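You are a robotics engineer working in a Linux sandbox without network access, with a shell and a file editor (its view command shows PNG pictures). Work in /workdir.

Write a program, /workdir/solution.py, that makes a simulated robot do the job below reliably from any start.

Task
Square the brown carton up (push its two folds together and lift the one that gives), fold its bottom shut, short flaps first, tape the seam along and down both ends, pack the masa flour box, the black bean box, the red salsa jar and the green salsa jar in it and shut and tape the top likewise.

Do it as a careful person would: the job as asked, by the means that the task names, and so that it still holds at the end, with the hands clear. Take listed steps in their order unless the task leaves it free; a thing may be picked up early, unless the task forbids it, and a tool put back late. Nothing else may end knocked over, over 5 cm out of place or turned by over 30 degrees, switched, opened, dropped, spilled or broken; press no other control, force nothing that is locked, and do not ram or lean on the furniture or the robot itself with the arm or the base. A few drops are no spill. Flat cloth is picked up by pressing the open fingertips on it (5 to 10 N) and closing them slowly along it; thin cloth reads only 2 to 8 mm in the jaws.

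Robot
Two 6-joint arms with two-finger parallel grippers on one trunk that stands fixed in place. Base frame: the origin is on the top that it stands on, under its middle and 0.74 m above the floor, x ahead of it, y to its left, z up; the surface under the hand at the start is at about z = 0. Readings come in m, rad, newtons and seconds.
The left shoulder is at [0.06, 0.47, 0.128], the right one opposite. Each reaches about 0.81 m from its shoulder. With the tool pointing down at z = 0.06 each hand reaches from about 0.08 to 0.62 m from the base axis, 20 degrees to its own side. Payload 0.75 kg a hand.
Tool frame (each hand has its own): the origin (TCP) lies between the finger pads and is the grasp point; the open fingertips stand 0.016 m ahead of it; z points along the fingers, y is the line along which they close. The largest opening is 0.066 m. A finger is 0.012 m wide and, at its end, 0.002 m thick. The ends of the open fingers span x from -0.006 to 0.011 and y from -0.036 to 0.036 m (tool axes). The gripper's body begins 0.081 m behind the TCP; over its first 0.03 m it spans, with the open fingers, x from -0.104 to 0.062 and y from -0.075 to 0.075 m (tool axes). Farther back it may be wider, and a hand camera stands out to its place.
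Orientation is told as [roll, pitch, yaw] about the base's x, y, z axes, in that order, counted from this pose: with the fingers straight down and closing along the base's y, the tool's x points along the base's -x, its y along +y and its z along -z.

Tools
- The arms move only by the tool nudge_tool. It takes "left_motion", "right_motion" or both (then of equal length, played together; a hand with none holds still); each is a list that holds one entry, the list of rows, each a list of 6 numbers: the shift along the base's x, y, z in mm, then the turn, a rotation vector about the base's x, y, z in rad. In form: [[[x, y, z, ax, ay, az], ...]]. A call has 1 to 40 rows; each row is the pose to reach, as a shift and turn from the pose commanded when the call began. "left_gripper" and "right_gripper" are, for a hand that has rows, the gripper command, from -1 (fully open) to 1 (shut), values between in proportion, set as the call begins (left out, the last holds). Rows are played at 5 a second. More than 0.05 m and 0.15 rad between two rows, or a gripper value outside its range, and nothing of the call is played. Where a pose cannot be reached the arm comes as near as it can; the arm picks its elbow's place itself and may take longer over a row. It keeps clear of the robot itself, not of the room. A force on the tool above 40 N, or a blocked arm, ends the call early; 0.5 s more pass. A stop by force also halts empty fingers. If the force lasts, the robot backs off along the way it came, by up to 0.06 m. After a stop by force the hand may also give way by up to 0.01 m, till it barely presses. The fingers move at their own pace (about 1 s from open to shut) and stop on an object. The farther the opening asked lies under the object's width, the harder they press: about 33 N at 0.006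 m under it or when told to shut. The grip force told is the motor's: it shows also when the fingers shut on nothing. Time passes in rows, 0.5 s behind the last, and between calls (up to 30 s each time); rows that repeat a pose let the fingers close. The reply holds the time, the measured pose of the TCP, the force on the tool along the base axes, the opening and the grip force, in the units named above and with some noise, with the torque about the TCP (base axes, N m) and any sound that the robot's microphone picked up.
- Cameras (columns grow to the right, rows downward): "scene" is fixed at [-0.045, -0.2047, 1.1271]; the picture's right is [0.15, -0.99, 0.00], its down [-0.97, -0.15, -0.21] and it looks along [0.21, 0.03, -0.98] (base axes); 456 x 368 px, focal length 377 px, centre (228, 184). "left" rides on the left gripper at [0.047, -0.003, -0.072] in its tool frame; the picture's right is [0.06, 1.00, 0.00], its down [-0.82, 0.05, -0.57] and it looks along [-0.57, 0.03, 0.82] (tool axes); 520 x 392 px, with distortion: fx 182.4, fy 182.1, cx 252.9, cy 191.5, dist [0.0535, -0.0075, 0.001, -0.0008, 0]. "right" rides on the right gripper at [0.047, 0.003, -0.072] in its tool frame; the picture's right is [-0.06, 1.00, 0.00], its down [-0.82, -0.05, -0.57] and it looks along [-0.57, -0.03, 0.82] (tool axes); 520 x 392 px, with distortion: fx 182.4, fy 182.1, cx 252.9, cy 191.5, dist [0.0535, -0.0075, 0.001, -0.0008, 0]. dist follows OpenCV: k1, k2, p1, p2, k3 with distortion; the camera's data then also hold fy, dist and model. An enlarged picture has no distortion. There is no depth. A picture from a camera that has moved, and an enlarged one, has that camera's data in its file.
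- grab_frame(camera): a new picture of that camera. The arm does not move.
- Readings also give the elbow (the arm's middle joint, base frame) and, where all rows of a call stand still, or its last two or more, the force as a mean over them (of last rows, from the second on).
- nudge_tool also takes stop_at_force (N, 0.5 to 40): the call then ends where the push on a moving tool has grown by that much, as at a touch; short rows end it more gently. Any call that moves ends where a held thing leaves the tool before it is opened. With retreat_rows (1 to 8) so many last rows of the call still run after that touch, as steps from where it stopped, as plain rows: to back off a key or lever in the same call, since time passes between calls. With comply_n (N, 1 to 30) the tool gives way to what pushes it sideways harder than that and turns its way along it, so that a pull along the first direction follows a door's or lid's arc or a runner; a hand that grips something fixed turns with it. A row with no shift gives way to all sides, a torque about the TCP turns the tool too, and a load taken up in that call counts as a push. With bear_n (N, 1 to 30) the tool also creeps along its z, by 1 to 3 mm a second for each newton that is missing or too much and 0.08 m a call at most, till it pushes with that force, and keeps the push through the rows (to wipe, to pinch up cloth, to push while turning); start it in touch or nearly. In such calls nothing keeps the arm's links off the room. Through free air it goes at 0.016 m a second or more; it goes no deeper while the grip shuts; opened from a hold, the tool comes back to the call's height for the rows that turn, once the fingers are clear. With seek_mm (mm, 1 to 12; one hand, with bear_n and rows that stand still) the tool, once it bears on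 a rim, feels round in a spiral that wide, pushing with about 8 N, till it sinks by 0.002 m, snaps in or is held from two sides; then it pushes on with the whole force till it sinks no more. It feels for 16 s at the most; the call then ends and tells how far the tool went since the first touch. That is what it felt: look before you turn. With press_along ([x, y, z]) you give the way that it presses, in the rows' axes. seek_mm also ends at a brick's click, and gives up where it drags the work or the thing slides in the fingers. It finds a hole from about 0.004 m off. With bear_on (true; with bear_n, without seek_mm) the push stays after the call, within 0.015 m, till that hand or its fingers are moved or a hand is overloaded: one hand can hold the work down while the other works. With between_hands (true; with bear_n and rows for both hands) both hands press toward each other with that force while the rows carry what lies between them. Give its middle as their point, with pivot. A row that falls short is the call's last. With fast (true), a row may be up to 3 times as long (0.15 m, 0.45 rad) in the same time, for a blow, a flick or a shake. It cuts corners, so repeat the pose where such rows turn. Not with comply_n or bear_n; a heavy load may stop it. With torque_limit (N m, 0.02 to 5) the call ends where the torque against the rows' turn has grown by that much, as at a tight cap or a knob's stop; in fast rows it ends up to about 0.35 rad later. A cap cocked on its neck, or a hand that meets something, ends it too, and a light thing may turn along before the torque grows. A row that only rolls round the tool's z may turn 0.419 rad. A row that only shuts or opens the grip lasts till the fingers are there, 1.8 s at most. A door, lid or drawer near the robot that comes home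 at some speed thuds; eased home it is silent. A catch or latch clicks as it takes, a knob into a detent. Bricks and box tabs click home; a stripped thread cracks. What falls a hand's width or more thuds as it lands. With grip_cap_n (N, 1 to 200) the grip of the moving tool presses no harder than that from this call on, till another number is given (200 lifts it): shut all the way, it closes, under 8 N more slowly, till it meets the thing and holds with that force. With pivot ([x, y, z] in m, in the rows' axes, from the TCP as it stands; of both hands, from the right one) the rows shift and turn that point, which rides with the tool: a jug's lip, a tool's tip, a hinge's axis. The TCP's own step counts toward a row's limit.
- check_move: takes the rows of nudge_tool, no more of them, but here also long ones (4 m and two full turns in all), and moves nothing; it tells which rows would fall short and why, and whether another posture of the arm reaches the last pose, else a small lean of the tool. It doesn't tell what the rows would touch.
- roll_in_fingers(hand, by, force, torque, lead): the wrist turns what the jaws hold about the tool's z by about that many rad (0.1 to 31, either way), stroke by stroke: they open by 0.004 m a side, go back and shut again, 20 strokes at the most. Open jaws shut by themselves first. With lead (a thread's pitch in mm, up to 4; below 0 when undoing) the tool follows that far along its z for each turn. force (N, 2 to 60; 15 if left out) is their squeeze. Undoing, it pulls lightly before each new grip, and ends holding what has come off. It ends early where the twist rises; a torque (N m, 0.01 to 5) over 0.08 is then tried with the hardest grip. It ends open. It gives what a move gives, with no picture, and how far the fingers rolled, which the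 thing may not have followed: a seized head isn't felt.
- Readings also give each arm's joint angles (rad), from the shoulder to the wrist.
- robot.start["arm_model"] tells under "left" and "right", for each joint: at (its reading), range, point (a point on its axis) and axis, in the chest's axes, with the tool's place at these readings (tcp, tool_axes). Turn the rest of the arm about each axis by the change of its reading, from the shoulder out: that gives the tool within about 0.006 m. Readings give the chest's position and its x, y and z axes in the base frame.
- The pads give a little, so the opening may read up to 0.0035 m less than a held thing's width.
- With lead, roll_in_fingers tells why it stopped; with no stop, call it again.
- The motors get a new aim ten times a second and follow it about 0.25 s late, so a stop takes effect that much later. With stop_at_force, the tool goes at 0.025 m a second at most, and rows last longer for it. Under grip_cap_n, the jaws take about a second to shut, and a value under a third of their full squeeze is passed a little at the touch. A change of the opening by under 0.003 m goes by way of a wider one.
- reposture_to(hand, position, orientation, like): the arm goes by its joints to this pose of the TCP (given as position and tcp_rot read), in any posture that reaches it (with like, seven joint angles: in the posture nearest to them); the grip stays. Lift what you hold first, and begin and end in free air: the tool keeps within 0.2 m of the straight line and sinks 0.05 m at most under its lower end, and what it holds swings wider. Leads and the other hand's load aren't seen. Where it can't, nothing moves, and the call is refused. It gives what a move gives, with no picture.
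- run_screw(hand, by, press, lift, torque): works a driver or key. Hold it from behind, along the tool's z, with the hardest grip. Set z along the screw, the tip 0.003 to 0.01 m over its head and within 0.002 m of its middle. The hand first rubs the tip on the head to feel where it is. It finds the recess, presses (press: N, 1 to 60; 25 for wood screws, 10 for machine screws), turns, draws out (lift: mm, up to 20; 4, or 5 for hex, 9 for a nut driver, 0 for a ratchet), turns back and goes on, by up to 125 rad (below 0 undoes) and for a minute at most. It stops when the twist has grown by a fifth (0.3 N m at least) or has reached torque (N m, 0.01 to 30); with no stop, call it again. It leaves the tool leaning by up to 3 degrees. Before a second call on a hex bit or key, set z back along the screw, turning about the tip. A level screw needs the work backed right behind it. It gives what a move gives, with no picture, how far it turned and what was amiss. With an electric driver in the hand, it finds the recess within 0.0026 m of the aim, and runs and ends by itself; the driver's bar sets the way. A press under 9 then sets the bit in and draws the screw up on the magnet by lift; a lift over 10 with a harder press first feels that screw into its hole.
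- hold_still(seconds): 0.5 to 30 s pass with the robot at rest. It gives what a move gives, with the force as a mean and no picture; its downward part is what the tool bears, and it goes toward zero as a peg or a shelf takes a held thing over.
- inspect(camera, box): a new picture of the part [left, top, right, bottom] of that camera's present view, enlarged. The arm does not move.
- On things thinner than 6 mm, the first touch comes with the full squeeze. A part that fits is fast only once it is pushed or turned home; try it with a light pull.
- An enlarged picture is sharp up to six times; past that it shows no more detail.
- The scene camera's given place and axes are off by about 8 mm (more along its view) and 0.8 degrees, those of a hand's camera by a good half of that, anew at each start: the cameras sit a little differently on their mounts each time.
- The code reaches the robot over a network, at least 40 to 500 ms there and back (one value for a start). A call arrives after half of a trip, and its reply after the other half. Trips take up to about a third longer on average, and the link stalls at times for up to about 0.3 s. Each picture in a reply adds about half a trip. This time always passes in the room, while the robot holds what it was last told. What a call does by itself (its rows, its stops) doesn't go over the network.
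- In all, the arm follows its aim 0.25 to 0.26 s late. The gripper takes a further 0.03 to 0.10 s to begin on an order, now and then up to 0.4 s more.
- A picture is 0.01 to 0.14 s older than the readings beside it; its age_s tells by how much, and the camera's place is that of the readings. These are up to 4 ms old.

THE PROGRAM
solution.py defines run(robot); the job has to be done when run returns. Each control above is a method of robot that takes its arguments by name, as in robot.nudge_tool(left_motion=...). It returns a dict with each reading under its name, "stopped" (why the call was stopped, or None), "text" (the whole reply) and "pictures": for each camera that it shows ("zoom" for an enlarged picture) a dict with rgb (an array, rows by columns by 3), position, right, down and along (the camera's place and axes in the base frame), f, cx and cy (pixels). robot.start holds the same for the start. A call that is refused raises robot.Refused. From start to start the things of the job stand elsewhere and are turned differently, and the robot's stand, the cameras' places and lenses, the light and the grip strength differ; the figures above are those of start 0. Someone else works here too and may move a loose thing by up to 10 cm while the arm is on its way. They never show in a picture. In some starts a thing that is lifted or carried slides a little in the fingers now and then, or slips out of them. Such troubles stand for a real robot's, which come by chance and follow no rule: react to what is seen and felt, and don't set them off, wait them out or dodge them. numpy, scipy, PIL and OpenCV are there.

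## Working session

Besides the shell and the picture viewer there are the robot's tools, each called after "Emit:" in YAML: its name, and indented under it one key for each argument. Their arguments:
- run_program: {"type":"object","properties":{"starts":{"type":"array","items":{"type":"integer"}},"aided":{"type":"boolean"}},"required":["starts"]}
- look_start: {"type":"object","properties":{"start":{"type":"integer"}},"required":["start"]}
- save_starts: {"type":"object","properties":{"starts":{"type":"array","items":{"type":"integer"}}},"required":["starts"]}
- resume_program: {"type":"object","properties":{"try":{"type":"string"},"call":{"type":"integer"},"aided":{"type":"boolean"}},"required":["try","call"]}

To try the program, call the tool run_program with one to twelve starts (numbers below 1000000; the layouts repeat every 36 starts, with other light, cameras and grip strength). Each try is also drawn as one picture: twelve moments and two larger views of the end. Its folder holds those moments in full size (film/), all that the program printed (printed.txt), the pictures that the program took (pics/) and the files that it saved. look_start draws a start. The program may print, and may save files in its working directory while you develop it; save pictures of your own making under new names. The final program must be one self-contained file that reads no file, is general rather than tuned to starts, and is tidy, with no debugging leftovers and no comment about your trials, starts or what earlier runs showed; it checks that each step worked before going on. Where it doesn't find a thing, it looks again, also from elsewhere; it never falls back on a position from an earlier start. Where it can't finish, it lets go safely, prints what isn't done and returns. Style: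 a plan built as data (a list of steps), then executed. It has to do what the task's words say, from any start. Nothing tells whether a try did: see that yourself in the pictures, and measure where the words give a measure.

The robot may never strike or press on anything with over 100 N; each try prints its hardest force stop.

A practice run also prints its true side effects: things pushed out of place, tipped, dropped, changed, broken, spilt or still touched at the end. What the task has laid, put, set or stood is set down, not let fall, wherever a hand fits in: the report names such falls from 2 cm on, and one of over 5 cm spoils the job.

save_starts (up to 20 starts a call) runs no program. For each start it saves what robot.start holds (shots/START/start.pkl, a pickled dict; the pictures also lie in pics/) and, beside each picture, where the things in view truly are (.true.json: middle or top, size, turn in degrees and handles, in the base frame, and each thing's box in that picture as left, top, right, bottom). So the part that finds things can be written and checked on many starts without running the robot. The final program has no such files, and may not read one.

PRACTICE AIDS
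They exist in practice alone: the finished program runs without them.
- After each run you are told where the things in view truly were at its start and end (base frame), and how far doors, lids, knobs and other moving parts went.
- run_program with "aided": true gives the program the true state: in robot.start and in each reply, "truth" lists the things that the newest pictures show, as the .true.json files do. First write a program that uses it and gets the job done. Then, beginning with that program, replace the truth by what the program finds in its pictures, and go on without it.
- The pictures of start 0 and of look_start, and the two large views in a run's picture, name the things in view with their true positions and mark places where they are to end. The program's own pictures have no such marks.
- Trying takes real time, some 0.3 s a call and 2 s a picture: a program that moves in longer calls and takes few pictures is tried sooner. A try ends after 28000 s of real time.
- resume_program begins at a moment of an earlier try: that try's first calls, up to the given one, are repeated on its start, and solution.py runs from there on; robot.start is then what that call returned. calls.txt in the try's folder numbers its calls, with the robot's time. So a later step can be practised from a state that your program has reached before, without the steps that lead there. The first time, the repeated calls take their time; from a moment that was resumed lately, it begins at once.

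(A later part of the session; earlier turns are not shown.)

```bash
cd /workdir && cat dev/kin.py dev/cam.py dev/see.py dev/space.py
```

```text
"""Makes up a flat carton, tapes its bottom, packs four goods in it, and shuts and tapes its top.

Lengths are in metres and poses are 4 x 4 matrices in the base frame. PLAN, at the end, lists the steps.
"""
import cv2
import numpy as np
from scipy.ndimage import map_coordinates
from scipy.optimize import least_squares, minimize
from scipy.spatial.transform import Rotation as Rot


class Trouble(Exception):
    """A step did not work."""


# ---- Geometry ----

DOWN = np.diag([-1.0, 1.0, -1.0])
X, Y, Z = np.eye(3)
SIDES = ('left', 'right')
rad = np.radians


def vec(*a):
    return np.array(a, float)


def unit(v):
    v = np.asarray(v, float)
    return v / np.linalg.norm(v)


def rot(axis, angle):
    return Rot.from_rotvec(np.asarray(axis, float) * angle).as_matrix()


def rz(a):
    c, s = np.cos(a), np.sin(a)
    return np.array([[c, -s, 0], [s, c, 0], [0, 0, 1.0]])


def ry(a):
    c, s = np.cos(a), np.sin(a)
    return np.array([[c, 0, s], [0, 1.0, 0], [-s, 0, c]])


def rotvec(R):
    return Rot.from_matrix(R).as_rotvec()


def pose(p, R=None):
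    T = np.eye(4)
    T[:3, 3] = p
    if R is not None:
        T[:3, :3] = R
    return T


def inv(T):
    return pose(-T[:3, :3].T @ T[:3, 3], T[:3, :3].T)


def at(T, p):
    return np.asarray(p, float) @ T[:3, :3].T + T[:3, 3]


def shift(T, by):
    return pose(T[:3, 3] + by, T[:3, :3])


def heading(angle):
    return vec(np.cos(angle), np.sin(angle), 0)


def bearing(d):
    return np.arctan2(d[1], d[0])


def flat(x, z=0.0):
    """The pose of a thing that stands at (x, y, turn)."""
    return pose((x[0], x[1], z), rz(x[2]))


def ground(T):
    return vec(T[0, 3], T[1, 3], bearing(T[:, 0]))


def twist(x):
    return pose(x[:3], Rot.from_rotvec(x[3:6]).as_matrix())


def corners(middle, half):
    return np.asarray(middle) + np.array([[i, j, k] for i in (-1, 1) for j in (-1, 1) for k in (-1, 1)]) * half


def block(low, high):
    return corners(np.add(low, high) / 2, np.subtract(high, low) / 2)


def disc(x, y, radius, low, high):
    return np.array([radius * heading(a) + (x, y, z) for a in np.arange(16) * np.pi / 8 for z in (low, high)])


def aim(z, back):
    """Tool axes with the fingers along z and the hand camera on the side of `back`."""
    z = unit(z)
    x = unit(np.asarray(back, float) - z * np.dot(back, z))
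    return np.column_stack([x, np.cross(z, x), z])


def blend(A, B, t):
    R = Rot.from_rotvec(rotvec(B[:3, :3] @ A[:3, :3].T) * t).as_matrix() @ A[:3, :3]
    return pose(A[:3, 3] + (B[:3, 3] - A[:3, 3]) * t, R)


def apart(A, B):
    return np.linalg.norm(A[:3, 3] - B[:3, 3]), np.linalg.norm(rotvec(A[:3, :3] @ B[:3, :3].T))


# ---- The arms' joints ----

SHOULDER = {'left': vec(0.06, 0.47, 0.128), 'right': vec(0.06, -0.47, 0.128)}
SIGN = {'left': vec(-1, 1, 1, -1, 1, -1), 'right': vec(1, 1, 1, 1, 1, 1)}
UPPER, FORE, HAND = vec(0.0596, 0, 0.3), 0.3, 0.1998
LOW = vec(-3.054, -1.815, 0.3, -3.054, -1.832, -3.054)
HIGH = vec(3.054, 1.221, 3.106, 3.054, 2.199, 3.054)


def chain(side, q):
    """Tool pose, joint points and joint axes; q is counted as for the right arm."""
    R0 = rz(q[0])
    R1 = R0 @ ry(q[1])
    R2 = R1 @ ry(q[2])
    R3 = R2 @ rz(q[3])
    R4 = R3 @ ry(q[4])
    s = SHOULDER[side]
    e = s + R1 @ UPPER
    w = e + R2[:, 2] * FORE
    T = pose(w + R4[:, 2] * HAND, R4 @ rz(q[5]))
    return T, np.array([s, s, e, w, w, w]), np.array([Z, R0[:, 1], R0[:, 1], R2[:, 2], R3[:, 1], R4[:, 2]])


def fk(side, q):
    return chain(side, q)[0]


def wrap(a):
    return (a + np.pi) % (2 * np.pi) - np.pi


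def ik(side, T, near=None):
    """Joint angles for a tool pose, in the posture nearest to `near`; None if out of reach."""
    w = T[:3, 3] - T[:3, 2] * HAND - SHOULDER[side]
    upper, lead = np.linalg.norm(UPPER), np.arctan2(UPPER[0], UPPER[2])
    r, d = np.hypot(w[0], w[1]), np.linalg.norm(w)
    c = (d * d - upper ** 2 - FORE ** 2) / (2 * upper * FORE)
    if abs(c) > 1:
        return None
    bend = np.arccos(c)
    q0 = bearing(w)
    q1 = np.arctan2(r, w[2]) - np.arctan2(FORE * np.sin(bend), upper + FORE * c) - lead
    q2 = bend + lead
    M = (rz(q0) @ ry(q1 + q2)).T @ T[:3, :3]
    q3, q4, q5 = np.arctan2(M[1, 2], M[0, 2]), np.arccos(np.clip(M[2, 2], -1, 1)), np.arctan2(M[2, 1], -M[2, 0])
    both = [vec(q0, q1, q2, q3, q4, q5), vec(q0, q1, q2, wrap(q3 + np.pi), -q4, wrap(q5 + np.pi))]
    if near is None:
        return min(both, key=lambda q: abs(q[3]))
    for q in both:
        q[[3, 5]] = near[[3, 5]] + wrap(q[[3, 5]] - near[[3, 5]])
    return min(both, key=lambda q: np.abs(q - near).sum())


def postures(side, T):
    """All joint angles within the limits for a tool pose."""
    q = ik(side, T)
    if q is None:
        return []
    flipped = vec(*q[:3], wrap(q[3] + np.pi), -q[4], wrap(q[5] + np.pi))
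    return [p for p in (q, flipped) if margin(p) > 0]


def margin(q):
    return -1.0 if q is None else min((q - LOW).min(), (HIGH - q).min())


# ---- Pictures ----

class Camera:
    """A picture with its lens and its place (columns of T: right, down, along)."""

    def __init__(self, pic, T=None):
        self.rgb = pic.get('rgb')
        self.K = np.array([[pic['f'], 0, pic['cx']], [0, pic.get('fy', pic['f']), pic['cy']], [0, 0, 1]])
        self.dist = np.array(pic.get('dist', np.zeros(5)), float)
        R = Rot.from_matrix(np.column_stack([pic['right'], pic['down'], pic['along']])).as_matrix()
        self.told = pose(pic['position'], R)
        self.T = self.told if T is None else T

    def project(self, points, T=None):
        p = at(inv(self.T if T is None else T), points)
        x, y = np.moveaxis(p[..., :2] / np.maximum(p[..., 2:], 1e-3), -1, 0)
        k1, k2, p1, p2, _ = self.dist
        r = np.minimum(x * x + y * y, 4.0)
        s = 1 + k1 * r + k2 * r * r
        u = x * s + 2 * p1 * x * y + p2 * (r + 2 * x * x)
        v = y * s + p1 * (r + 2 * y * y) + 2 * p2 * x * y
        return np.stack([self.K[0, 0] * u + self.K[0, 2], self.K[1, 1] * v + self.K[1, 2]], -1) - 0.5

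    def local_rays(self, px):
        px = np.asarray(px, float) + 0.5
        n = cv2.undistortPointsIter(px.reshape(-1, 1, 2), self.K, self.dist, None, None, (3, 30, 1e-6)).reshape(px.shape)
        d = np.concatenate([n, np.ones(px.shape[:-1] + (1,))], -1)
        return d / np.linalg.norm(d, axis=-1, keepdims=True)

    def rays(self, px):
        return self.local_rays(px) @ self.T[:3, :3].T


def ramp(x, middle, width):
    return np.clip((x - middle) / width + 0.5, 0, 1)


# Colours, told by the logarithms of red over green (u) and of green over blue (v), counted from the table's.
COLOURS = {
    'card': lambda u, v: ramp(u + 0.5 * v, 0.145, 0.09) * ramp(u - 0.4 * v, 0.02, 0.04) * ramp(v - 0.4 * u, -0.02, 0.05),
    'yellow': lambda u, v: ramp(v, 0.36, 0.2) * ramp(0.5 * v - u, 0, 0.05) * ramp(u, -0.1, 0.06),
    'gold': lambda u, v: ramp(v, 0.22, 0.12) * ramp(0.5 * v - u, 0, 0.05) * ramp(u, -0.07, 0.06),
    'blue': lambda u, v: ramp(-u - v, 0.48, 0.2),
    'red': lambda u, v: ramp(u - v, 0.2, 0.15) * ramp(u, 0.3, 0.1),
    'red or orange': lambda u, v: ramp(u, 0.29, 0.08),
}


def tint(rgb):
    return -np.diff(np.log(rgb + np.float32(3)), axis=-1)


def table_tint(camera):
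    """The table's colour, as this camera renders it."""
    grid = np.stack(np.meshgrid(np.arange(0, 0.6, 0.01), np.arange(-0.5, 0.7, 0.01), [0]), -1).reshape(-1, 3)
    px = camera.project(grid).round().astype(int)
    px = px[((px >= 0) & (px < camera.rgb.shape[1::-1])).all(1)]
    rgb = camera.rgb[px[:, 1], px[:, 0]]
    return np.median(tint(rgb[(rgb.min(1) > 70) & (rgb.max(1) < 235)]), 0)


class View(Camera):
    """A picture with its colours set against the table's."""

    def __init__(self, pic, table):
        super().__init__(pic)
        rgb = cv2.GaussianBlur(self.rgb.astype(np.float32), (0, 0), 0.8)
        self.light, self.glare = rgb.max(2), ramp(rgb[..., 1], 244, 16)
        plain = tint(rgb[(rgb.min(2) > 50) & (self.light < 235)][::7])
        for reach in (0.06, 0.04):
            near = plain[np.linalg.norm(plain - table, axis=1) < reach]
            table = np.median(near, 0) if len(near) > 1500 else table
        self.tint = (tint(rgb) - table + self.glare[..., None] * vec(0.06, 0.12)).astype(np.float32)

    def evidence(self, colour):
        """1 where the colour is, -1 where the table shows, and little where something else may hide either."""
        share = COLOURS[colour](*self.tint.transpose(2, 0, 1)) * ramp(self.light, 22, 12)
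        off = np.linalg.norm(self.tint, axis=2)
        table = np.maximum(ramp(-off, -0.2, 0.1) * ramp(self.light, 115, 40), ramp(-off, -0.09, 0.04) * ramp(self.light, 50, 20))
        return share - (1 - share) * (0.12 + 0.88 * table * (1 - 0.7 * self.glare))

    def outline(self, pieces):
        """1 inside the picture of some convex pieces, each given by its corners."""
        mask = np.zeros(self.rgb.shape[:2], np.float32)
        ahead = ((pieces - self.T[:3, 3]) @ self.T[:3, 2]).min(1) > 0.01
        for px in (self.project(pieces[ahead]).clip(-4000, 4000) * 16).round().astype(np.int32):
            cv2.fillConvexPoly(mask, cv2.convexHull(px), 1.0, cv2.LINE_8, 4)
        return mask


class Sight:
    """The evidence for one colour in several views, to which shapes are fitted. A shape turns numbers into convex pieces."""

    def __init__(self, views, colour, lookalikes=()):
        self.views, self.maps = views, [view.evidence(colour) for view in views]
        for view, m in zip(views, self.maps):
            for pieces in lookalikes:
                m[(cv2.dilate(view.outline(pieces), np.ones((7, 7))) > 0) & (m > -0.12)] = -0.05

    def score(self, pieces):
        return sum(float(m.ravel() @ view.outline(pieces).ravel()) for view, m in zip(self.views, self.maps))

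    def fit(self, shape, start, steps, doubt=0.0):
        """The numbers for which the shape covers the colour best; `doubt` is the cost of straying from the start."""
        start, steps = np.array(start, float), np.array(steps, float)
        x, edge = np.zeros(len(start)), np.sqrt(max(self.score(shape(start)), 400))
        for size in (1.0, -0.5, 0.2):
            simplex = x + size * np.eye(len(x) + 1, len(x), -1)
            x = minimize(lambda x: edge * np.sum(doubt * x * x) - self.score(shape(start + x * steps)), x, method='Nelder-Mead',
                         options=dict(initial_simplex=simplex, xatol=0.04, fatol=1e9, maxfev=50 * len(x), adaptive=True)).x
        return start + x * steps

    def search(self, shape, height, size, turns):
        """The likeliest places (x, y, turn) on the table for a shape whose top has this height and about this width."""
        grid = np.stack(np.meshgrid(np.arange(-0.06, 0.62, 0.005), np.arange(-0.62, 0.82, 0.005), [height]), -1)[:, :, 0]
        total = 0
        for view, m in zip(self.views, self.maps):
            px = view.project(grid).astype(np.float32)
            total = total + cv2.remap(m, px[..., 0], px[..., 1], cv2.INTER_NEAREST) * ((grid - view.T[:3, 3]) @ view.T[:3, 2] > 0.02)
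        total = cv2.GaussianBlur(total.astype(np.float32), (0, 0), size / 0.02)
        found = []
        for _ in range(4):
            p = grid[np.unravel_index(total.argmax(), total.shape)]
            total[np.linalg.norm(grid - p, axis=2) < 0.7 * size] = -9
            starts = sorted((vec(p[0], p[1], turn) for turn in turns), key=lambda x: -self.score(shape(x)))
            found += [self.fit(shape, x, (size / 5, size / 5, 0.2)) for x in starts[:2] if self.score(shape(x)) > 0]
        return sorted(found, key=lambda x: -self.score(shape(x)))

    def match(self, pieces):
        """From 0 to 1, how well a shape agrees with the views: no table inside it, and none of its colour round it."""
        good = bad = area = 0
        for view, m in zip(self.views, self.maps):
            inside = view.outline(pieces)
            width = int(0.12 * np.sqrt(inside.sum())) * 2 + 5
            rim = cv2.dilate(inside, np.ones((width, width))) - cv2.dilate(inside, np.ones((3, 3)))
            good += (m.clip(0) * inside).sum()
            bad += ((-m - 0.12).clip(0) * inside).sum() + (m.clip(0) * rim).sum()
            area = max(area, inside.sum())
        return max(0.0, 1 - bad / (good + 1)) * min(1.0, good / (0.4 * area + 50))


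# ---- Keeping clear ----

# Balls that cover the hand (tool axes: x, y, z, radius), and boxes round the fixtures (middle; half sizes and rounding).
HULL = np.array([(3, 34, 11, 8), (3, -34, 11, 8), (3, 0, 11, 8), (0, 39, -12, 17), (0, -39, -12, 17), (-2, 40, -45, 28),
                 (-2, -40, -45, 28), (0, 56, -85, 27), (0, -56, -85, 27), (0, 0, -85, 27), (45, 0, -81, 22),
                 (-88, 0, -117, 32), (-50, 0, -115, 22), (-9, 0, -125, 35), (0, 0, -165, 36), (0, 0, -200, 42)]) / 1000
FIXTURES = {'table': (pose((0, 0, -0.5)), vec(2, 2, 0.5, 0)), 'wall': (pose((1.18, 0, 0)), vec(0.5, 2, 2, 0)),
            'pole': (pose((0, 0, 0.6)), vec(0, 0, 0.6, 0.018)), 'pole foot': (pose((0, 0, 0)), vec(0, 0, 0.02, 0.047)),
            'left base': (pose((0.03, 0.47, 0)), vec(0.03, 0, 0.05, 0.08)),
            'right base': (pose((0.03, -0.47, 0)), vec(0.03, 0, 0.05, 0.08))}


def balls(side, q, load=None):
    """Balls that cover the forearm, the hand and what it holds."""
    T, points, _ = chain(side, q)
    hull = HULL if load is None else np.vstack([HULL, load])
    forearm = np.linspace(points[2], points[3], 6)[:-1]
    return np.vstack([at(T, hull[:, :3]), forearm]), np.r_[hull[:, 3], [0.042] * 5]


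class Space:
    """The room round one arm: boxes, and the other arm as it stands."""

    def __init__(self, side, boxes, other, load=None):
        self.side, self.other, self.load, self.names = side, other, load, list(boxes)
        self.frames = np.array([inv(T) for T, _ in boxes.values()])
        self.sizes = np.array([size for _, size in boxes.values()])

    def gaps(self, q):
        """The arm's distance from each box and, last, from the other arm."""
        p, r = balls(self.side, q, self.load)
        d = abs(p @ self.frames[:, :3, :3].transpose(0, 2, 1) + self.frames[:, None, :3, 3]) - self.sizes[:, None, :3]
        boxes = np.linalg.norm(d.clip(0), axis=2) + d.max(2).clip(None, 0) - r
        arms = np.linalg.norm(p[:, None] - self.other[0], axis=2) - r[:, None] - self.other[1]
        return np.r_[boxes.min(1) - self.sizes[:, 3], arms.min()]

    def route(self, start, goal, room=0.02):
        """Corners of a free way through joint space; near its ends it may be as tight as they are."""
        ends = [(q, self.gaps(q) - 0.002) for q in (start, goal)]

        def free(a, b):
            n = int(np.abs(b - a).max() / 0.04) + 2
            for t in (np.arange(n) * 0.618 + 0.5) % 1:
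                q = a + (b - a) * t
                need = np.min([g + 0.03 * np.abs(q - e).max() for e, g in ends], 0).clip(None, room)
                if (self.gaps(q) < need).any():
                    return False
            return True

        if free(start, goal):
            return [goal]
        chance = np.random.default_rng(0)
        trees, best = [[[start]], [[goal]]], None
        for i in range(600):
            spread = 0.15 + i / 600
            q = start + (goal - start) * chance.uniform(size=6) + chance.normal(size=6) * spread - vec(0, 0.2, 0.1, 0, 0, 0)
            if margin(q) < 0.1:
                continue
            ways = []
            for tree in trees:
                near = sorted(tree, key=lambda way: length(way + [q]) + length([way[-1], q]))[:2]
                way = next((way + [q] for way in near if free(way[-1], q)), None)
                if way:
                    tree.append(way)
                    ways.append(way)
            if len(ways) == 2:
                best = min(filter(None, (best, ways[0] + ways[1][-2::-1])), key=length)
            if best and i > 40:
                return best[1:]
        raise Trouble('the %s arm finds no free way' % self.side)


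def length(way):
    return np.linalg.norm(np.diff(way, axis=0) * vec(1.5, 1.5, 1.5, 1, 1, 0.6), axis=1).sum()
```

```bash
cd /workdir && cat dev/rig.py dev/calib.py
```

```text
# ---- Moving ----

OPEN = 0.066
# For each joint: how far it sags under the arm's weight, how far it sticks (bare, and for its sag), and its N m per rad.
GIVE = vec(0, 0.0312, 0.0276, 0.108, 0.084, 0)
FRICTION = vec(0.0048, 0.0026, 0.0079, 0.0021, 0.0017, 0.0044)
LOAD_FRICTION = vec(0, 0.52, 0.06, 0.18, 0.38, 0)
STIFFNESS = vec(70, 265, 227, 77, 99, 45)


def path_of(start, targets, speed=0.15, spin=0.6):
    """Poses at five a second on straight lines through the targets."""
    out = []
    for end in targets:
        d, a = apart(start, end)
        n = max(1, int(np.ceil(5 * max(d / speed, a / spin))))
        out += [blend(start, end, (i + 1) / n) for i in range(n)]
        start = end
    return out


class Arm:
    """What is known of one arm. Joint angles and poses are the true ones, after calibration."""

    def __init__(self, side, reading):
        self.side = side
        self.offset = np.zeros(6)
        self.lens = np.eye(4)
        self.lean = np.zeros(6)
        self.trim = np.zeros(6)
        self.holds = self.took = self.load = None
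        self.burden = np.zeros(4)
        self.take(reading)
        self.resync()

    def take(self, reading):
        self.raw = np.delete(reading[self.side + '_joint angles'], 2) * SIGN[self.side]
        turn = Rot.from_euler('xyz', reading[self.side + '_tcp_rot']).as_matrix() @ DOWN
        self.told = pose(reading[self.side + '_position'], turn)
        self.gap = reading[self.side + '_finger_gap']
        self.squeeze = reading[self.side + '_grasp_force']
        self.force = np.array(reading[self.side + '_wrist_force'])

    def sag(self, q):
        """How far the soft joints hang beyond their command; the burden is a place on the tool and a share of the hand's weight."""
        T, points, axes = chain(self.side, q)
        levers = (0.37 * vec(0, 1, 0, 0, 0, 0)[:, None] * (points[2] - points) + 0.21 * vec(0, 1, 1, 0, 0, 0)[:, None] * (points[3] - points)
                  + at(T, vec(-0.015, 0, -0.125)) - points + self.burden[3] * (at(T, self.burden[:3]) - points))
        return -np.cross(axes, levers)[:, 2] * GIVE

    def resync(self):
        """After a stop the command is the pose that the arm stands in."""
        self.cmd, self.goal, self.anchored = self.told, self.q, False
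        self.lean, self.trim = np.zeros(6), np.zeros(6)

    @property
    def q(self):
        return self.raw + self.offset

    @property
    def T(self):
        return fk(self.side, self.q) @ inv(fk(self.side, self.raw)) @ self.told

    @property
    def aimed(self):
        return fk(self.side, self.goal)

    def solve(self, poses, near=None):
        """Joint angles along a path of poses."""
        out, q = [], self.goal if near is None else near
        for T in poses:
            q = ik(self.side, T, q)
            if margin(None if q is None else q - self.offset) < 0.01:
                raise Trouble('the %s arm cannot reach %s' % (self.side, np.round(T[:3, 3], 3)))
            out.append(q)
        return out

    def pressing(self, T, force, point=(0, 0, 0.017)):
        """The pose to aim at so that the tool, held up at T, pushes with this force at one of its points."""
        q = ik(self.side, T, self.goal)
        if q is None:
            return T
        _, points, axes = chain(self.side, q)
        return fk(self.side, q + np.cross(axes, at(T, point) - points) @ force / STIFFNESS)

    def swing(self, corners):
        """Joint angles along straight lines in joint space."""
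        out = []
        for start, end in zip([self.goal] + corners, corners):
            P = [fk(self.side, q) for q in np.linspace(start, end, 11)]
            d, a = np.max([apart(A, B) for A, B in zip(P, P[1:])], 0) * 10
            n = int(max(d / 0.042, a / 0.135, np.abs(end - start).max() / 0.17)) + 1
            out += list(np.linspace(start, end, n + 1)[1:])
        return out

    def commands(self, joints):
        """Poses to command so that the joints, soft and sticky, pass through these angles."""
        out = []
        for q in joints:
            sag = self.sag(q)
            friction = FRICTION + LOAD_FRICTION * abs(sag)
            self.lean = np.clip(self.lean + 5 * (q - self.goal) / friction, -1, 1)
            self.goal = q
            out.append(fk(self.side, q - self.offset - sag + self.lean * friction + self.trim))
        return out


class Rig:
    """The robot's controls, in true poses."""

    def __init__(self, robot):
        self.robot = robot
        self.arms = {s: Arm(s, robot.start) for s in SIDES}
        self.left, self.right = self.arms['left'], self.arms['right']
        self.lenses = {name: Camera(robot.start['pictures'][name]) for name in ('scene', *SIDES)}
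        self.scene = self.lenses['scene']
        self.tints = {name: table_tint(lens) for name, lens in self.lenses.items()}
        self.mounts = {s: inv(self.arms[s].told) @ self.lenses[s].told for s in SIDES}
        self.heard = ''
        self.boxes = dict(FIXTURES)

    def call(self, name, **args):
        try:
            reply = getattr(self.robot, name)(**args)
        except self.robot.Refused as refusal:
            for arm in self.arms.values():
                arm.resync()
            raise Trouble('%s was refused (%s)' % (name, refusal))
        if 'left_position' in reply:
            for arm in self.arms.values():
                arm.take(reply)
        return reply

    def play(self, joints, gaps=None):
        """Runs the arms together through lists of joint angles."""
        n = max(len(j) for j in joints.values())
        cmds = {a: a.commands(list(j) + [j[-1]] * (n - len(j))) for a, j in joints.items()}
        rows, last = {a: [] for a in cmds}, {a: a.cmd for a in cmds}
        for i in range(n):
            steps = [apart(last[a], c[i]) for a, c in cmds.items()]
            k = int(max(max(d / 0.049, t / 0.147) for d, t in steps)) + 1
            for a, c in cmds.items():
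                rows[a] += [blend(last[a], c[i], (j + 1) / k) for j in range(k)]
                last[a] = c[i]
        self.heard = ''
        for i in range(0, len(rows[a]), 40):
            args = {}
            for a, poses in rows.items():
                args[a.side + '_motion'] = [[
                    np.r_[(T[:3, 3] - a.cmd[:3, 3]) * 1000, rotvec(T[:3, :3] @ a.cmd[:3, :3].T)].round(5).tolist()
                    for T in poses[i:i + 40]]]
                a.cmd = poses[i:i + 40][-1]
                if gaps and a in gaps:
                    args[a.side + '_gripper'] = float(1 - 2 * np.clip(gaps[a] / OPEN, 0, 1))
            reply = self.call('nudge_tool', **args)
            self.heard += reply['text']
            if reply['stopped'] or 'out of reach' in reply['text']:
                for a in rows:
                    a.resync()
                raise Trouble('a move ended early (%s)' % (reply['stopped'] or 'out of reach'))

    def move(self, arm, *targets, speed=0.15, spin=0.6):
        self.play({arm: arm.solve(path_of(arm.aimed, targets, speed, spin))})

    def move_both(self, *pairs, speed=0.15, spin=0.6):
        """The left and the right hand through pairs of targets, arriving at each pair together."""
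        paths, last = {self.left: [], self.right: []}, (self.left.aimed, self.right.aimed)
        for pair in pairs:
            n = max(len(path_of(A, [B], speed, spin)) for A, B in zip(last, pair))
            for path, A, B in zip(paths.values(), last, pair):
                path += [blend(A, B, (i + 1) / n) for i in range(n)]
            last = pair
        self.play({a: a.solve(p) for a, p in paths.items()})

    def other(self, arm):
        return self.left if arm is self.right else self.right

    def space(self, arm, without=()):
        other = self.other(arm)
        boxes = {name: box for name, box in self.boxes.items() if name not in without}
        return Space(arm.side, boxes, balls(other.side, other.goal, other.load), arm.load)

    def posture(self, arm, poses):
        """The joint angles nearest to the present ones from which the tool can pass through these poses."""
        path = [poses[0]] + path_of(poses[0], poses[1:])
        for q in sorted(postures(arm.side, poses[0]), key=lambda q: length([arm.goal, q])):
            try:
                joints = arm.solve(path, q)
            except Trouble:
                continue
            if len(joints) < 2 or np.abs(np.diff(joints, axis=0)).max() < 0.6:
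                return q
        raise Trouble('the %s arm cannot reach %s' % (arm.side, np.round(poses[-1][:3, 3], 3)))

    def travel(self, arm, goal, *onward, gap=None):
        """Goes round what is in the way, to joint angles or to a pose from which the onward poses are reached."""
        q = goal if goal.ndim == 1 else self.posture(arm, [goal, *onward])
        gaps = None if gap is None else {arm: gap}
        if gap is None and arm.anchored and np.abs(arm.goal - q).max() < 0.001:
            return
        for last in (False, False, True):
            try:
                if not arm.anchored or apart(arm.T, arm.aimed)[0] > 0.007:
                    self.anchor(arm, arm.q)
                corners, start, arm.trim = [], arm.goal, np.zeros(6)
                for end in self.space(arm).route(arm.goal, q):
                    if start[4] * end[4] < 0:
                        before, after = np.clip((start[4] - np.sign(start[4]) * vec(0.25, -0.25)) / (start[4] - end[4]), 0, 1)
                        self.play({arm: arm.swing(corners + [start + (end - start) * before])}, gaps)
                        self.anchor(arm, start + (end - start) * after)
                        corners = []
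                    corners.append(end)
                    start = end
                self.play({arm: arm.swing(corners) + [q]}, gaps)
                if np.abs(arm.q - q).max() > 0.2:
                    arm.resync()
                    raise Trouble('the %s arm ended in another posture' % arm.side)
                return
            except Trouble:
                if last or (arm.load is not None and arm.gap < 0.01):
                    raise

    def travel_both(self, pairs, gaps=(OPEN, OPEN)):
        """Each hand in turn to the first of these pairs of poses."""
        for i, arm in ((1, self.right), (0, self.left)):
            self.travel(arm, *[pair[i] for pair in pairs], gap=gaps[i])

    def anchor(self, arm, q):
        """Commands joint angles outright; this also takes the wrist through its stretched posture."""
        arm.trim = np.zeros(6)
        T = arm.commands([q])[0]
        self.call('reposture_to', hand=arm.side, position=T[:3, 3].tolist(),
                  orientation=Rot.from_matrix(T[:3, :3] @ DOWN).as_euler('xyz').tolist(),
                  like=np.insert((q - arm.offset) * SIGN[arm.side], 2, 0).tolist())
        arm.cmd, arm.anchored = T, True

    def settle(self, *arms, within=0.0015, tries=2):
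        """Takes out what the joints have fallen short by, in free air."""
        for _ in range(tries):
            off = [a for a in arms if apart(a.T, a.aimed)[0] > within]
            if not off:
                return
            for a in off:
                error = a.goal - a.q
                a.lean = np.where(abs(error) > 0.002, np.sign(error), a.lean)
                a.trim += np.clip(error, -0.01, 0.01) * 0.8
            self.play({a: [a.goal] for a in off})

    def grip(self, arm, gap):
        self.play({arm: [arm.goal] * 4}, {arm: gap})

    def place_of(self, name):
        if name == 'scene':
            return self.scene.T
        return self.arms[name].T @ self.mounts[name] @ self.arms[name].lens

    def look(self, name, around):
        """A picture from a camera, enlarged to the given points."""
        lens, place = self.lenses[name], self.place_of(name)
        size = vec(*lens.rgb.shape[1::-1])
        px = np.clip(lens.project(np.reshape(around, (-1, 3)), place), 0, size)
        half = size / 2 * np.clip((np.ptp(px, axis=0) / size).max(), 1 / 6, 1)
        middle = np.clip((px.min(0) + px.max(0)) / 2, half, size - half)
        box = np.r_[middle - half, middle + half].round().astype(int).tolist()
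        view = View(self.call('inspect', camera=name, box=box)['pictures']['zoom'], self.tints[name])
        view.T = self.place_of(name)
        return view


# ---- Calibration on the leaflet ----

def sheet_map(camera, sheet, size, scale):
    """For each cell of a grid on the plane `sheet`, the pixel that shows it."""
    u, v = np.meshgrid(np.arange(size[0]), np.arange(size[1]))
    grid = np.stack([(u - size[0] / 2) / scale, (v - size[1] / 2) / scale, u * 0], -1)
    return camera.project(at(sheet, grid)).astype(np.float32)


def flatten_on(camera, px):
    return cv2.cvtColor(cv2.remap(camera.rgb, px[..., 0], px[..., 1], cv2.INTER_CUBIC), cv2.COLOR_RGB2GRAY)


def match_sheets(a, b):
    """The homography between two flattened views, with the matches that bear it out."""
    sift = cv2.SIFT_create(contrastThreshold=0.02)
    (ka, da), (kb, db) = (sift.detectAndCompute(cv2.normalize(g, None, 0, 255, cv2.NORM_MINMAX), None) for g in (a, b))
    if min(len(ka), len(kb)) < 10:
        return None
    pairs = [m for m, n in cv2.BFMatcher().knnMatch(da, db, k=2) if m.distance < 0.82 * n.distance]
    if len(pairs) < 10:
        return None
    pa, pb = np.float32([ka[m.queryIdx].pt for m in pairs]), np.float32([kb[m.trainIdx].pt for m in pairs])
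    H, good = cv2.findHomography(pa, pb, cv2.RANSAC, 3)
    if H is None or good.sum() < 10 or not 0.3 < np.linalg.det(H[:2, :2]) < 3:
        return None
    return H, pa[good[:, 0] > 0], pb[good[:, 0] > 0]


def sample(field, points):
    points = np.asarray(points, np.float32)
    return np.stack([map_coordinates(field[..., k], points.T[::-1], order=1) for k in range(field.shape[-1])], -1)


def triangulate(cameras, pixels):
    A, b = 0, 0
    for camera, px in zip(cameras, pixels):
        d = camera.rays(px)
        across = np.eye(3) - d[..., :, None] * d[..., None, :]
        A, b = A + across, b + across @ camera.T[:3, 3]
    return np.linalg.solve(A, b[..., None])[..., 0]


def sheet_pose(middle, normal):
    right = unit(np.cross(Z, normal))
    return pose(middle, np.column_stack([right, np.cross(-normal, right), -normal]))


def locate_sheet(scene, views, guess):
    """The leaflet's plane, from what the scene camera and the hand views see of it."""
    maps = [sheet_map(c, guess, (900, 640), 1000) for c in [scene] + views]
    flats = [flatten_on(c, m) for c, m in zip([scene] + views, maps)]
    middles, normals = [], []
    for view, px, flat in zip(views, maps[1:], flats[1:]):
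        found = match_sheets(flats[0], flat)
        if found and len(found[1]) >= 15:
            P = triangulate((scene, view), (sample(maps[0], found[1]), sample(px, found[2])))
            normal = np.linalg.svd(P - P.mean(0), full_matrices=False)[2][2]
            normals.append(normal * np.sign(normal[2]))
            middles.append(P)
    if not middles:
        return None
    return sheet_pose(np.percentile(np.vstack(middles), [3, 97], axis=0).mean(0), unit(np.median(normals, 0)))


def follow(model, image, marks, half, reach, least):
    """Which of the model's marks are found in the image within some reach, and where, to a fraction of a pixel."""
    ids, places, wide = [], [], half + reach
    image = np.pad(image, wide)
    for j, (u, v) in enumerate(marks):
        s = cv2.matchTemplate(image[v:v + 2 * wide + 1, u:u + 2 * wide + 1],
                              model[v - half:v + half + 1, u - half:u + half + 1], cv2.TM_CCOEFF_NORMED)
        b, a = np.unravel_index(s.argmax(), s.shape)
        if s.max() > least and 0 < min(a, b) and max(a, b) < 2 * reach:
            da, db = ((p[0] - p[2]) / 2 / (p[0] - 2 * p[1] + p[2] - 1e-9) for p in (s[b, a - 1:a + 2], s[b - 1:b + 2, a]))
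            ids.append(j)
            places.append((u + a - reach + da, v + b - reach + db))
    return ids, np.float32(places)


def track_sheet(scene, views, sheet):
    """Marks of the leaflet: their scene pixels and, for each view, which of them it shows and where."""
    def smooth(camera, px):
        return cv2.GaussianBlur(flatten_on(camera, px).astype(np.float32), (0, 0), 1.8)

    size = (700, 540)
    base = sheet_map(scene, sheet, size, 1300)
    model = smooth(scene, base)
    marks = cv2.goodFeaturesToTrack(model[50:-50, 50:-50], 170, 0.03, 17)[:, 0].astype(int) + 50
    seen = []
    for view in views:
        px = sheet_map(view, sheet, size, 1300)
        for half, reach, least in ((26, 80, 0.7), (20, 14, 0.8), (16, 5, 0.87)):
            ids, places = follow(model, smooth(view, px), marks, half, reach, least)
            H, good = cv2.findHomography(np.float32(marks[ids]), places, cv2.RANSAC, 2 + reach / 20) if len(ids) >= 15 else (None, None)
            if H is None or good.sum() < 15:
                seen.append(None)
                break
            good = good[:, 0] > 0
            found = np.array(ids)[good], sample(px, places[good])
            px = cv2.warpPerspective(px, H, size, flags=cv2.INTER_LINEAR | cv2.WARP_INVERSE_MAP, borderValue=(-9, -9))
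        else:
            seen.append(found)
    return base[marks[:, 1], marks[:, 0]], seen


def adjust(rig, scene, shots, sheet):
    """Fits the joints' zero errors and the cameras' mounts to the views of the leaflet."""
    marks, seen = track_sheet(scene, [view for _, _, view in shots], sheet)
    rays = scene.local_rays(marks)
    used = [(arm, fk(arm.side, raw), raw, view) + s for (arm, raw, view), s in zip(shots, seen) if s]
    spread = np.r_[[0.008] * 3, [0.01] * 3, 1, 1, 1, np.tile(np.r_[[0.03] * 6, [0.003] * 3, [0.005] * 3], 2)]
    first = {'left': 9, 'right': 21}

    def places(x):
        S, L = scene.T @ twist(x[:6]), sheet @ twist(vec(0, 0, x[6], x[7], x[8], 0))
        d = rays @ S[:3, :3].T
        return S[:3, 3] + d * ((L[:3, 3] - S[:3, 3]) @ L[:3, 2] / (d @ L[:3, 2]))[:, None]

    def misfit(x):
        P, out = places(x), []
        for arm, told, raw, view, ids, px in used:
            k, mount = first[arm.side], rig.mounts[arm.side]
            T = fk(arm.side, raw + x[k:k + 6]) @ mount @ twist(x[k + 6:k + 12]) @ inv(told @ mount) @ view.told
            out.append(((view.project(P[ids], T) - px) * 182 / view.K[0, 0] * 4 / np.sqrt(len(ids))).ravel())
        return np.concatenate(out + [x / spread * 0.08])

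    if min(sum(u[0] is arm for u in used) for arm in rig.arms.values()) < 4:
        raise Trouble('the leaflet was not seen well enough to calibrate on')
    fit = least_squares(misfit, np.zeros(33), loss='soft_l1', f_scale=0.2, x_scale=spread.clip(0, 0.03), max_nfev=25)
    if np.median(abs(fit.fun)) > 0.2:
        raise Trouble('the views of the leaflet do not agree')
    rig.scene.T = rig.scene.T @ twist(fit.x[:6])
    for side, k in first.items():
        arm = rig.arms[side]
        arm.offset, arm.lens = fit.x[k:k + 6], twist(fit.x[k + 6:k + 12])
        arm.goal = arm.goal + arm.offset
    times = np.bincount(np.concatenate([u[4] for u in used]), minlength=len(marks))
    return places(fit.x)[times >= 3]


# Where the hand stands, how it is rolled about its line of sight, and how far that line lies off the camera's axis.
VIEWS = {
    'right': [((0.24, -0.30, 0.30), 0.0, -0.35), ((0.24, -0.42, 0.17), 0.5, 0.40), ((0.30, -0.20, 0.24), -0.4, 0.40),
              ((0.32, -0.09, 0.16), 0.5, 0.35), ((0.20, -0.10, 0.17), -0.5, -0.30), ((0.19, -0.22, 0.15), 0.1, 0.30),
              ((0.20, -0.38, 0.26), -0.3, -0.25)],
    'left': [((0.30, 0.18, 0.24), 0.0, -0.30), ((0.28, 0.02, 0.17), 0.4, -0.30), ((0.17, 0.12, 0.16), -0.4, -0.35),
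             ((0.34, 0.26, 0.18), 0.5, -0.35), ((0.33, 0.10, 0.16), 0.0, 0.35), ((0.26, -0.06, 0.19), -0.5, 0.30),
             ((0.25, 0.01, 0.27), 0.5, 0.35)]}


def sighting(sight, roll, off):
    """Tool axes for which a line of sight lies this far above the middle of the hand camera's picture."""
    return aim(sight, rot(unit(sight), roll) @ -Z) @ ry(0.607 - off)


def calibrate(job):
    """Learns the true poses of the hands and the cameras by looking at the leaflet from many postures."""
    sheet, shots = sheet_pose(vec(0.54, -0.28, 0.13), unit(vec(-2, 0, 1))), []
    job.boxes['leaflet'] = (pose((0.68, -0.28, 0.04), ry(0.55)), vec(0.23, 0.31, 0.3, 0))
    job.boxes['unseen things'] = (pose((0.3, -0.15, 0)), vec(0.4, 0.45, 0.078, 0))
    job.rest()
    scene = job.look('scene', at(sheet, corners(0, vec(0.32, 0.22, 0.04))))
    for arm in (job.right, job.left):
        for i, (point, roll, off) in enumerate(VIEWS[arm.side]):
            q = ik(arm.side, pose(point, sighting(sheet[:3, 3] - point - 0.06 * Z, roll, off)))
            if margin(q) > 0.08:
                job.travel(arm, q)
                shots.append((arm, arm.raw, job.look(arm.side, at(sheet, corners(0, vec(0.27, 0.19, 0))))))
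            if arm is job.right and i in (2, 6):
                found = locate_sheet(scene, [view for _, _, view in shots], sheet)
                sheet = sheet if found is None else found
        job.rest()
    marks = adjust(job, job.look('scene', at(sheet, corners(0, vec(0.24, 0.18, 0)))), shots, sheet)
    normal = np.linalg.svd(marks - marks.mean(0))[2][2]
    sheet = sheet_pose(marks.mean(0), normal * np.sign(normal[2]))
    across = at(inv(sheet), marks)[:, 0]
    sheet = sheet @ pose(((across.min() + across.max()) / 2, (0.133 - sheet[2, 3]) / sheet[2, 1], 0.03))
    job.boxes['leaflet'] = (sheet, vec(0.215, 0.16, 0.03, 0))
    job.pieces['leaflet'] = np.array([at(sheet, corners((x, y, -0.03), vec(0.07, 0.08, 0))) for x in (-0.14, 0, 0.14) for y in (-0.08, 0.08)])
```

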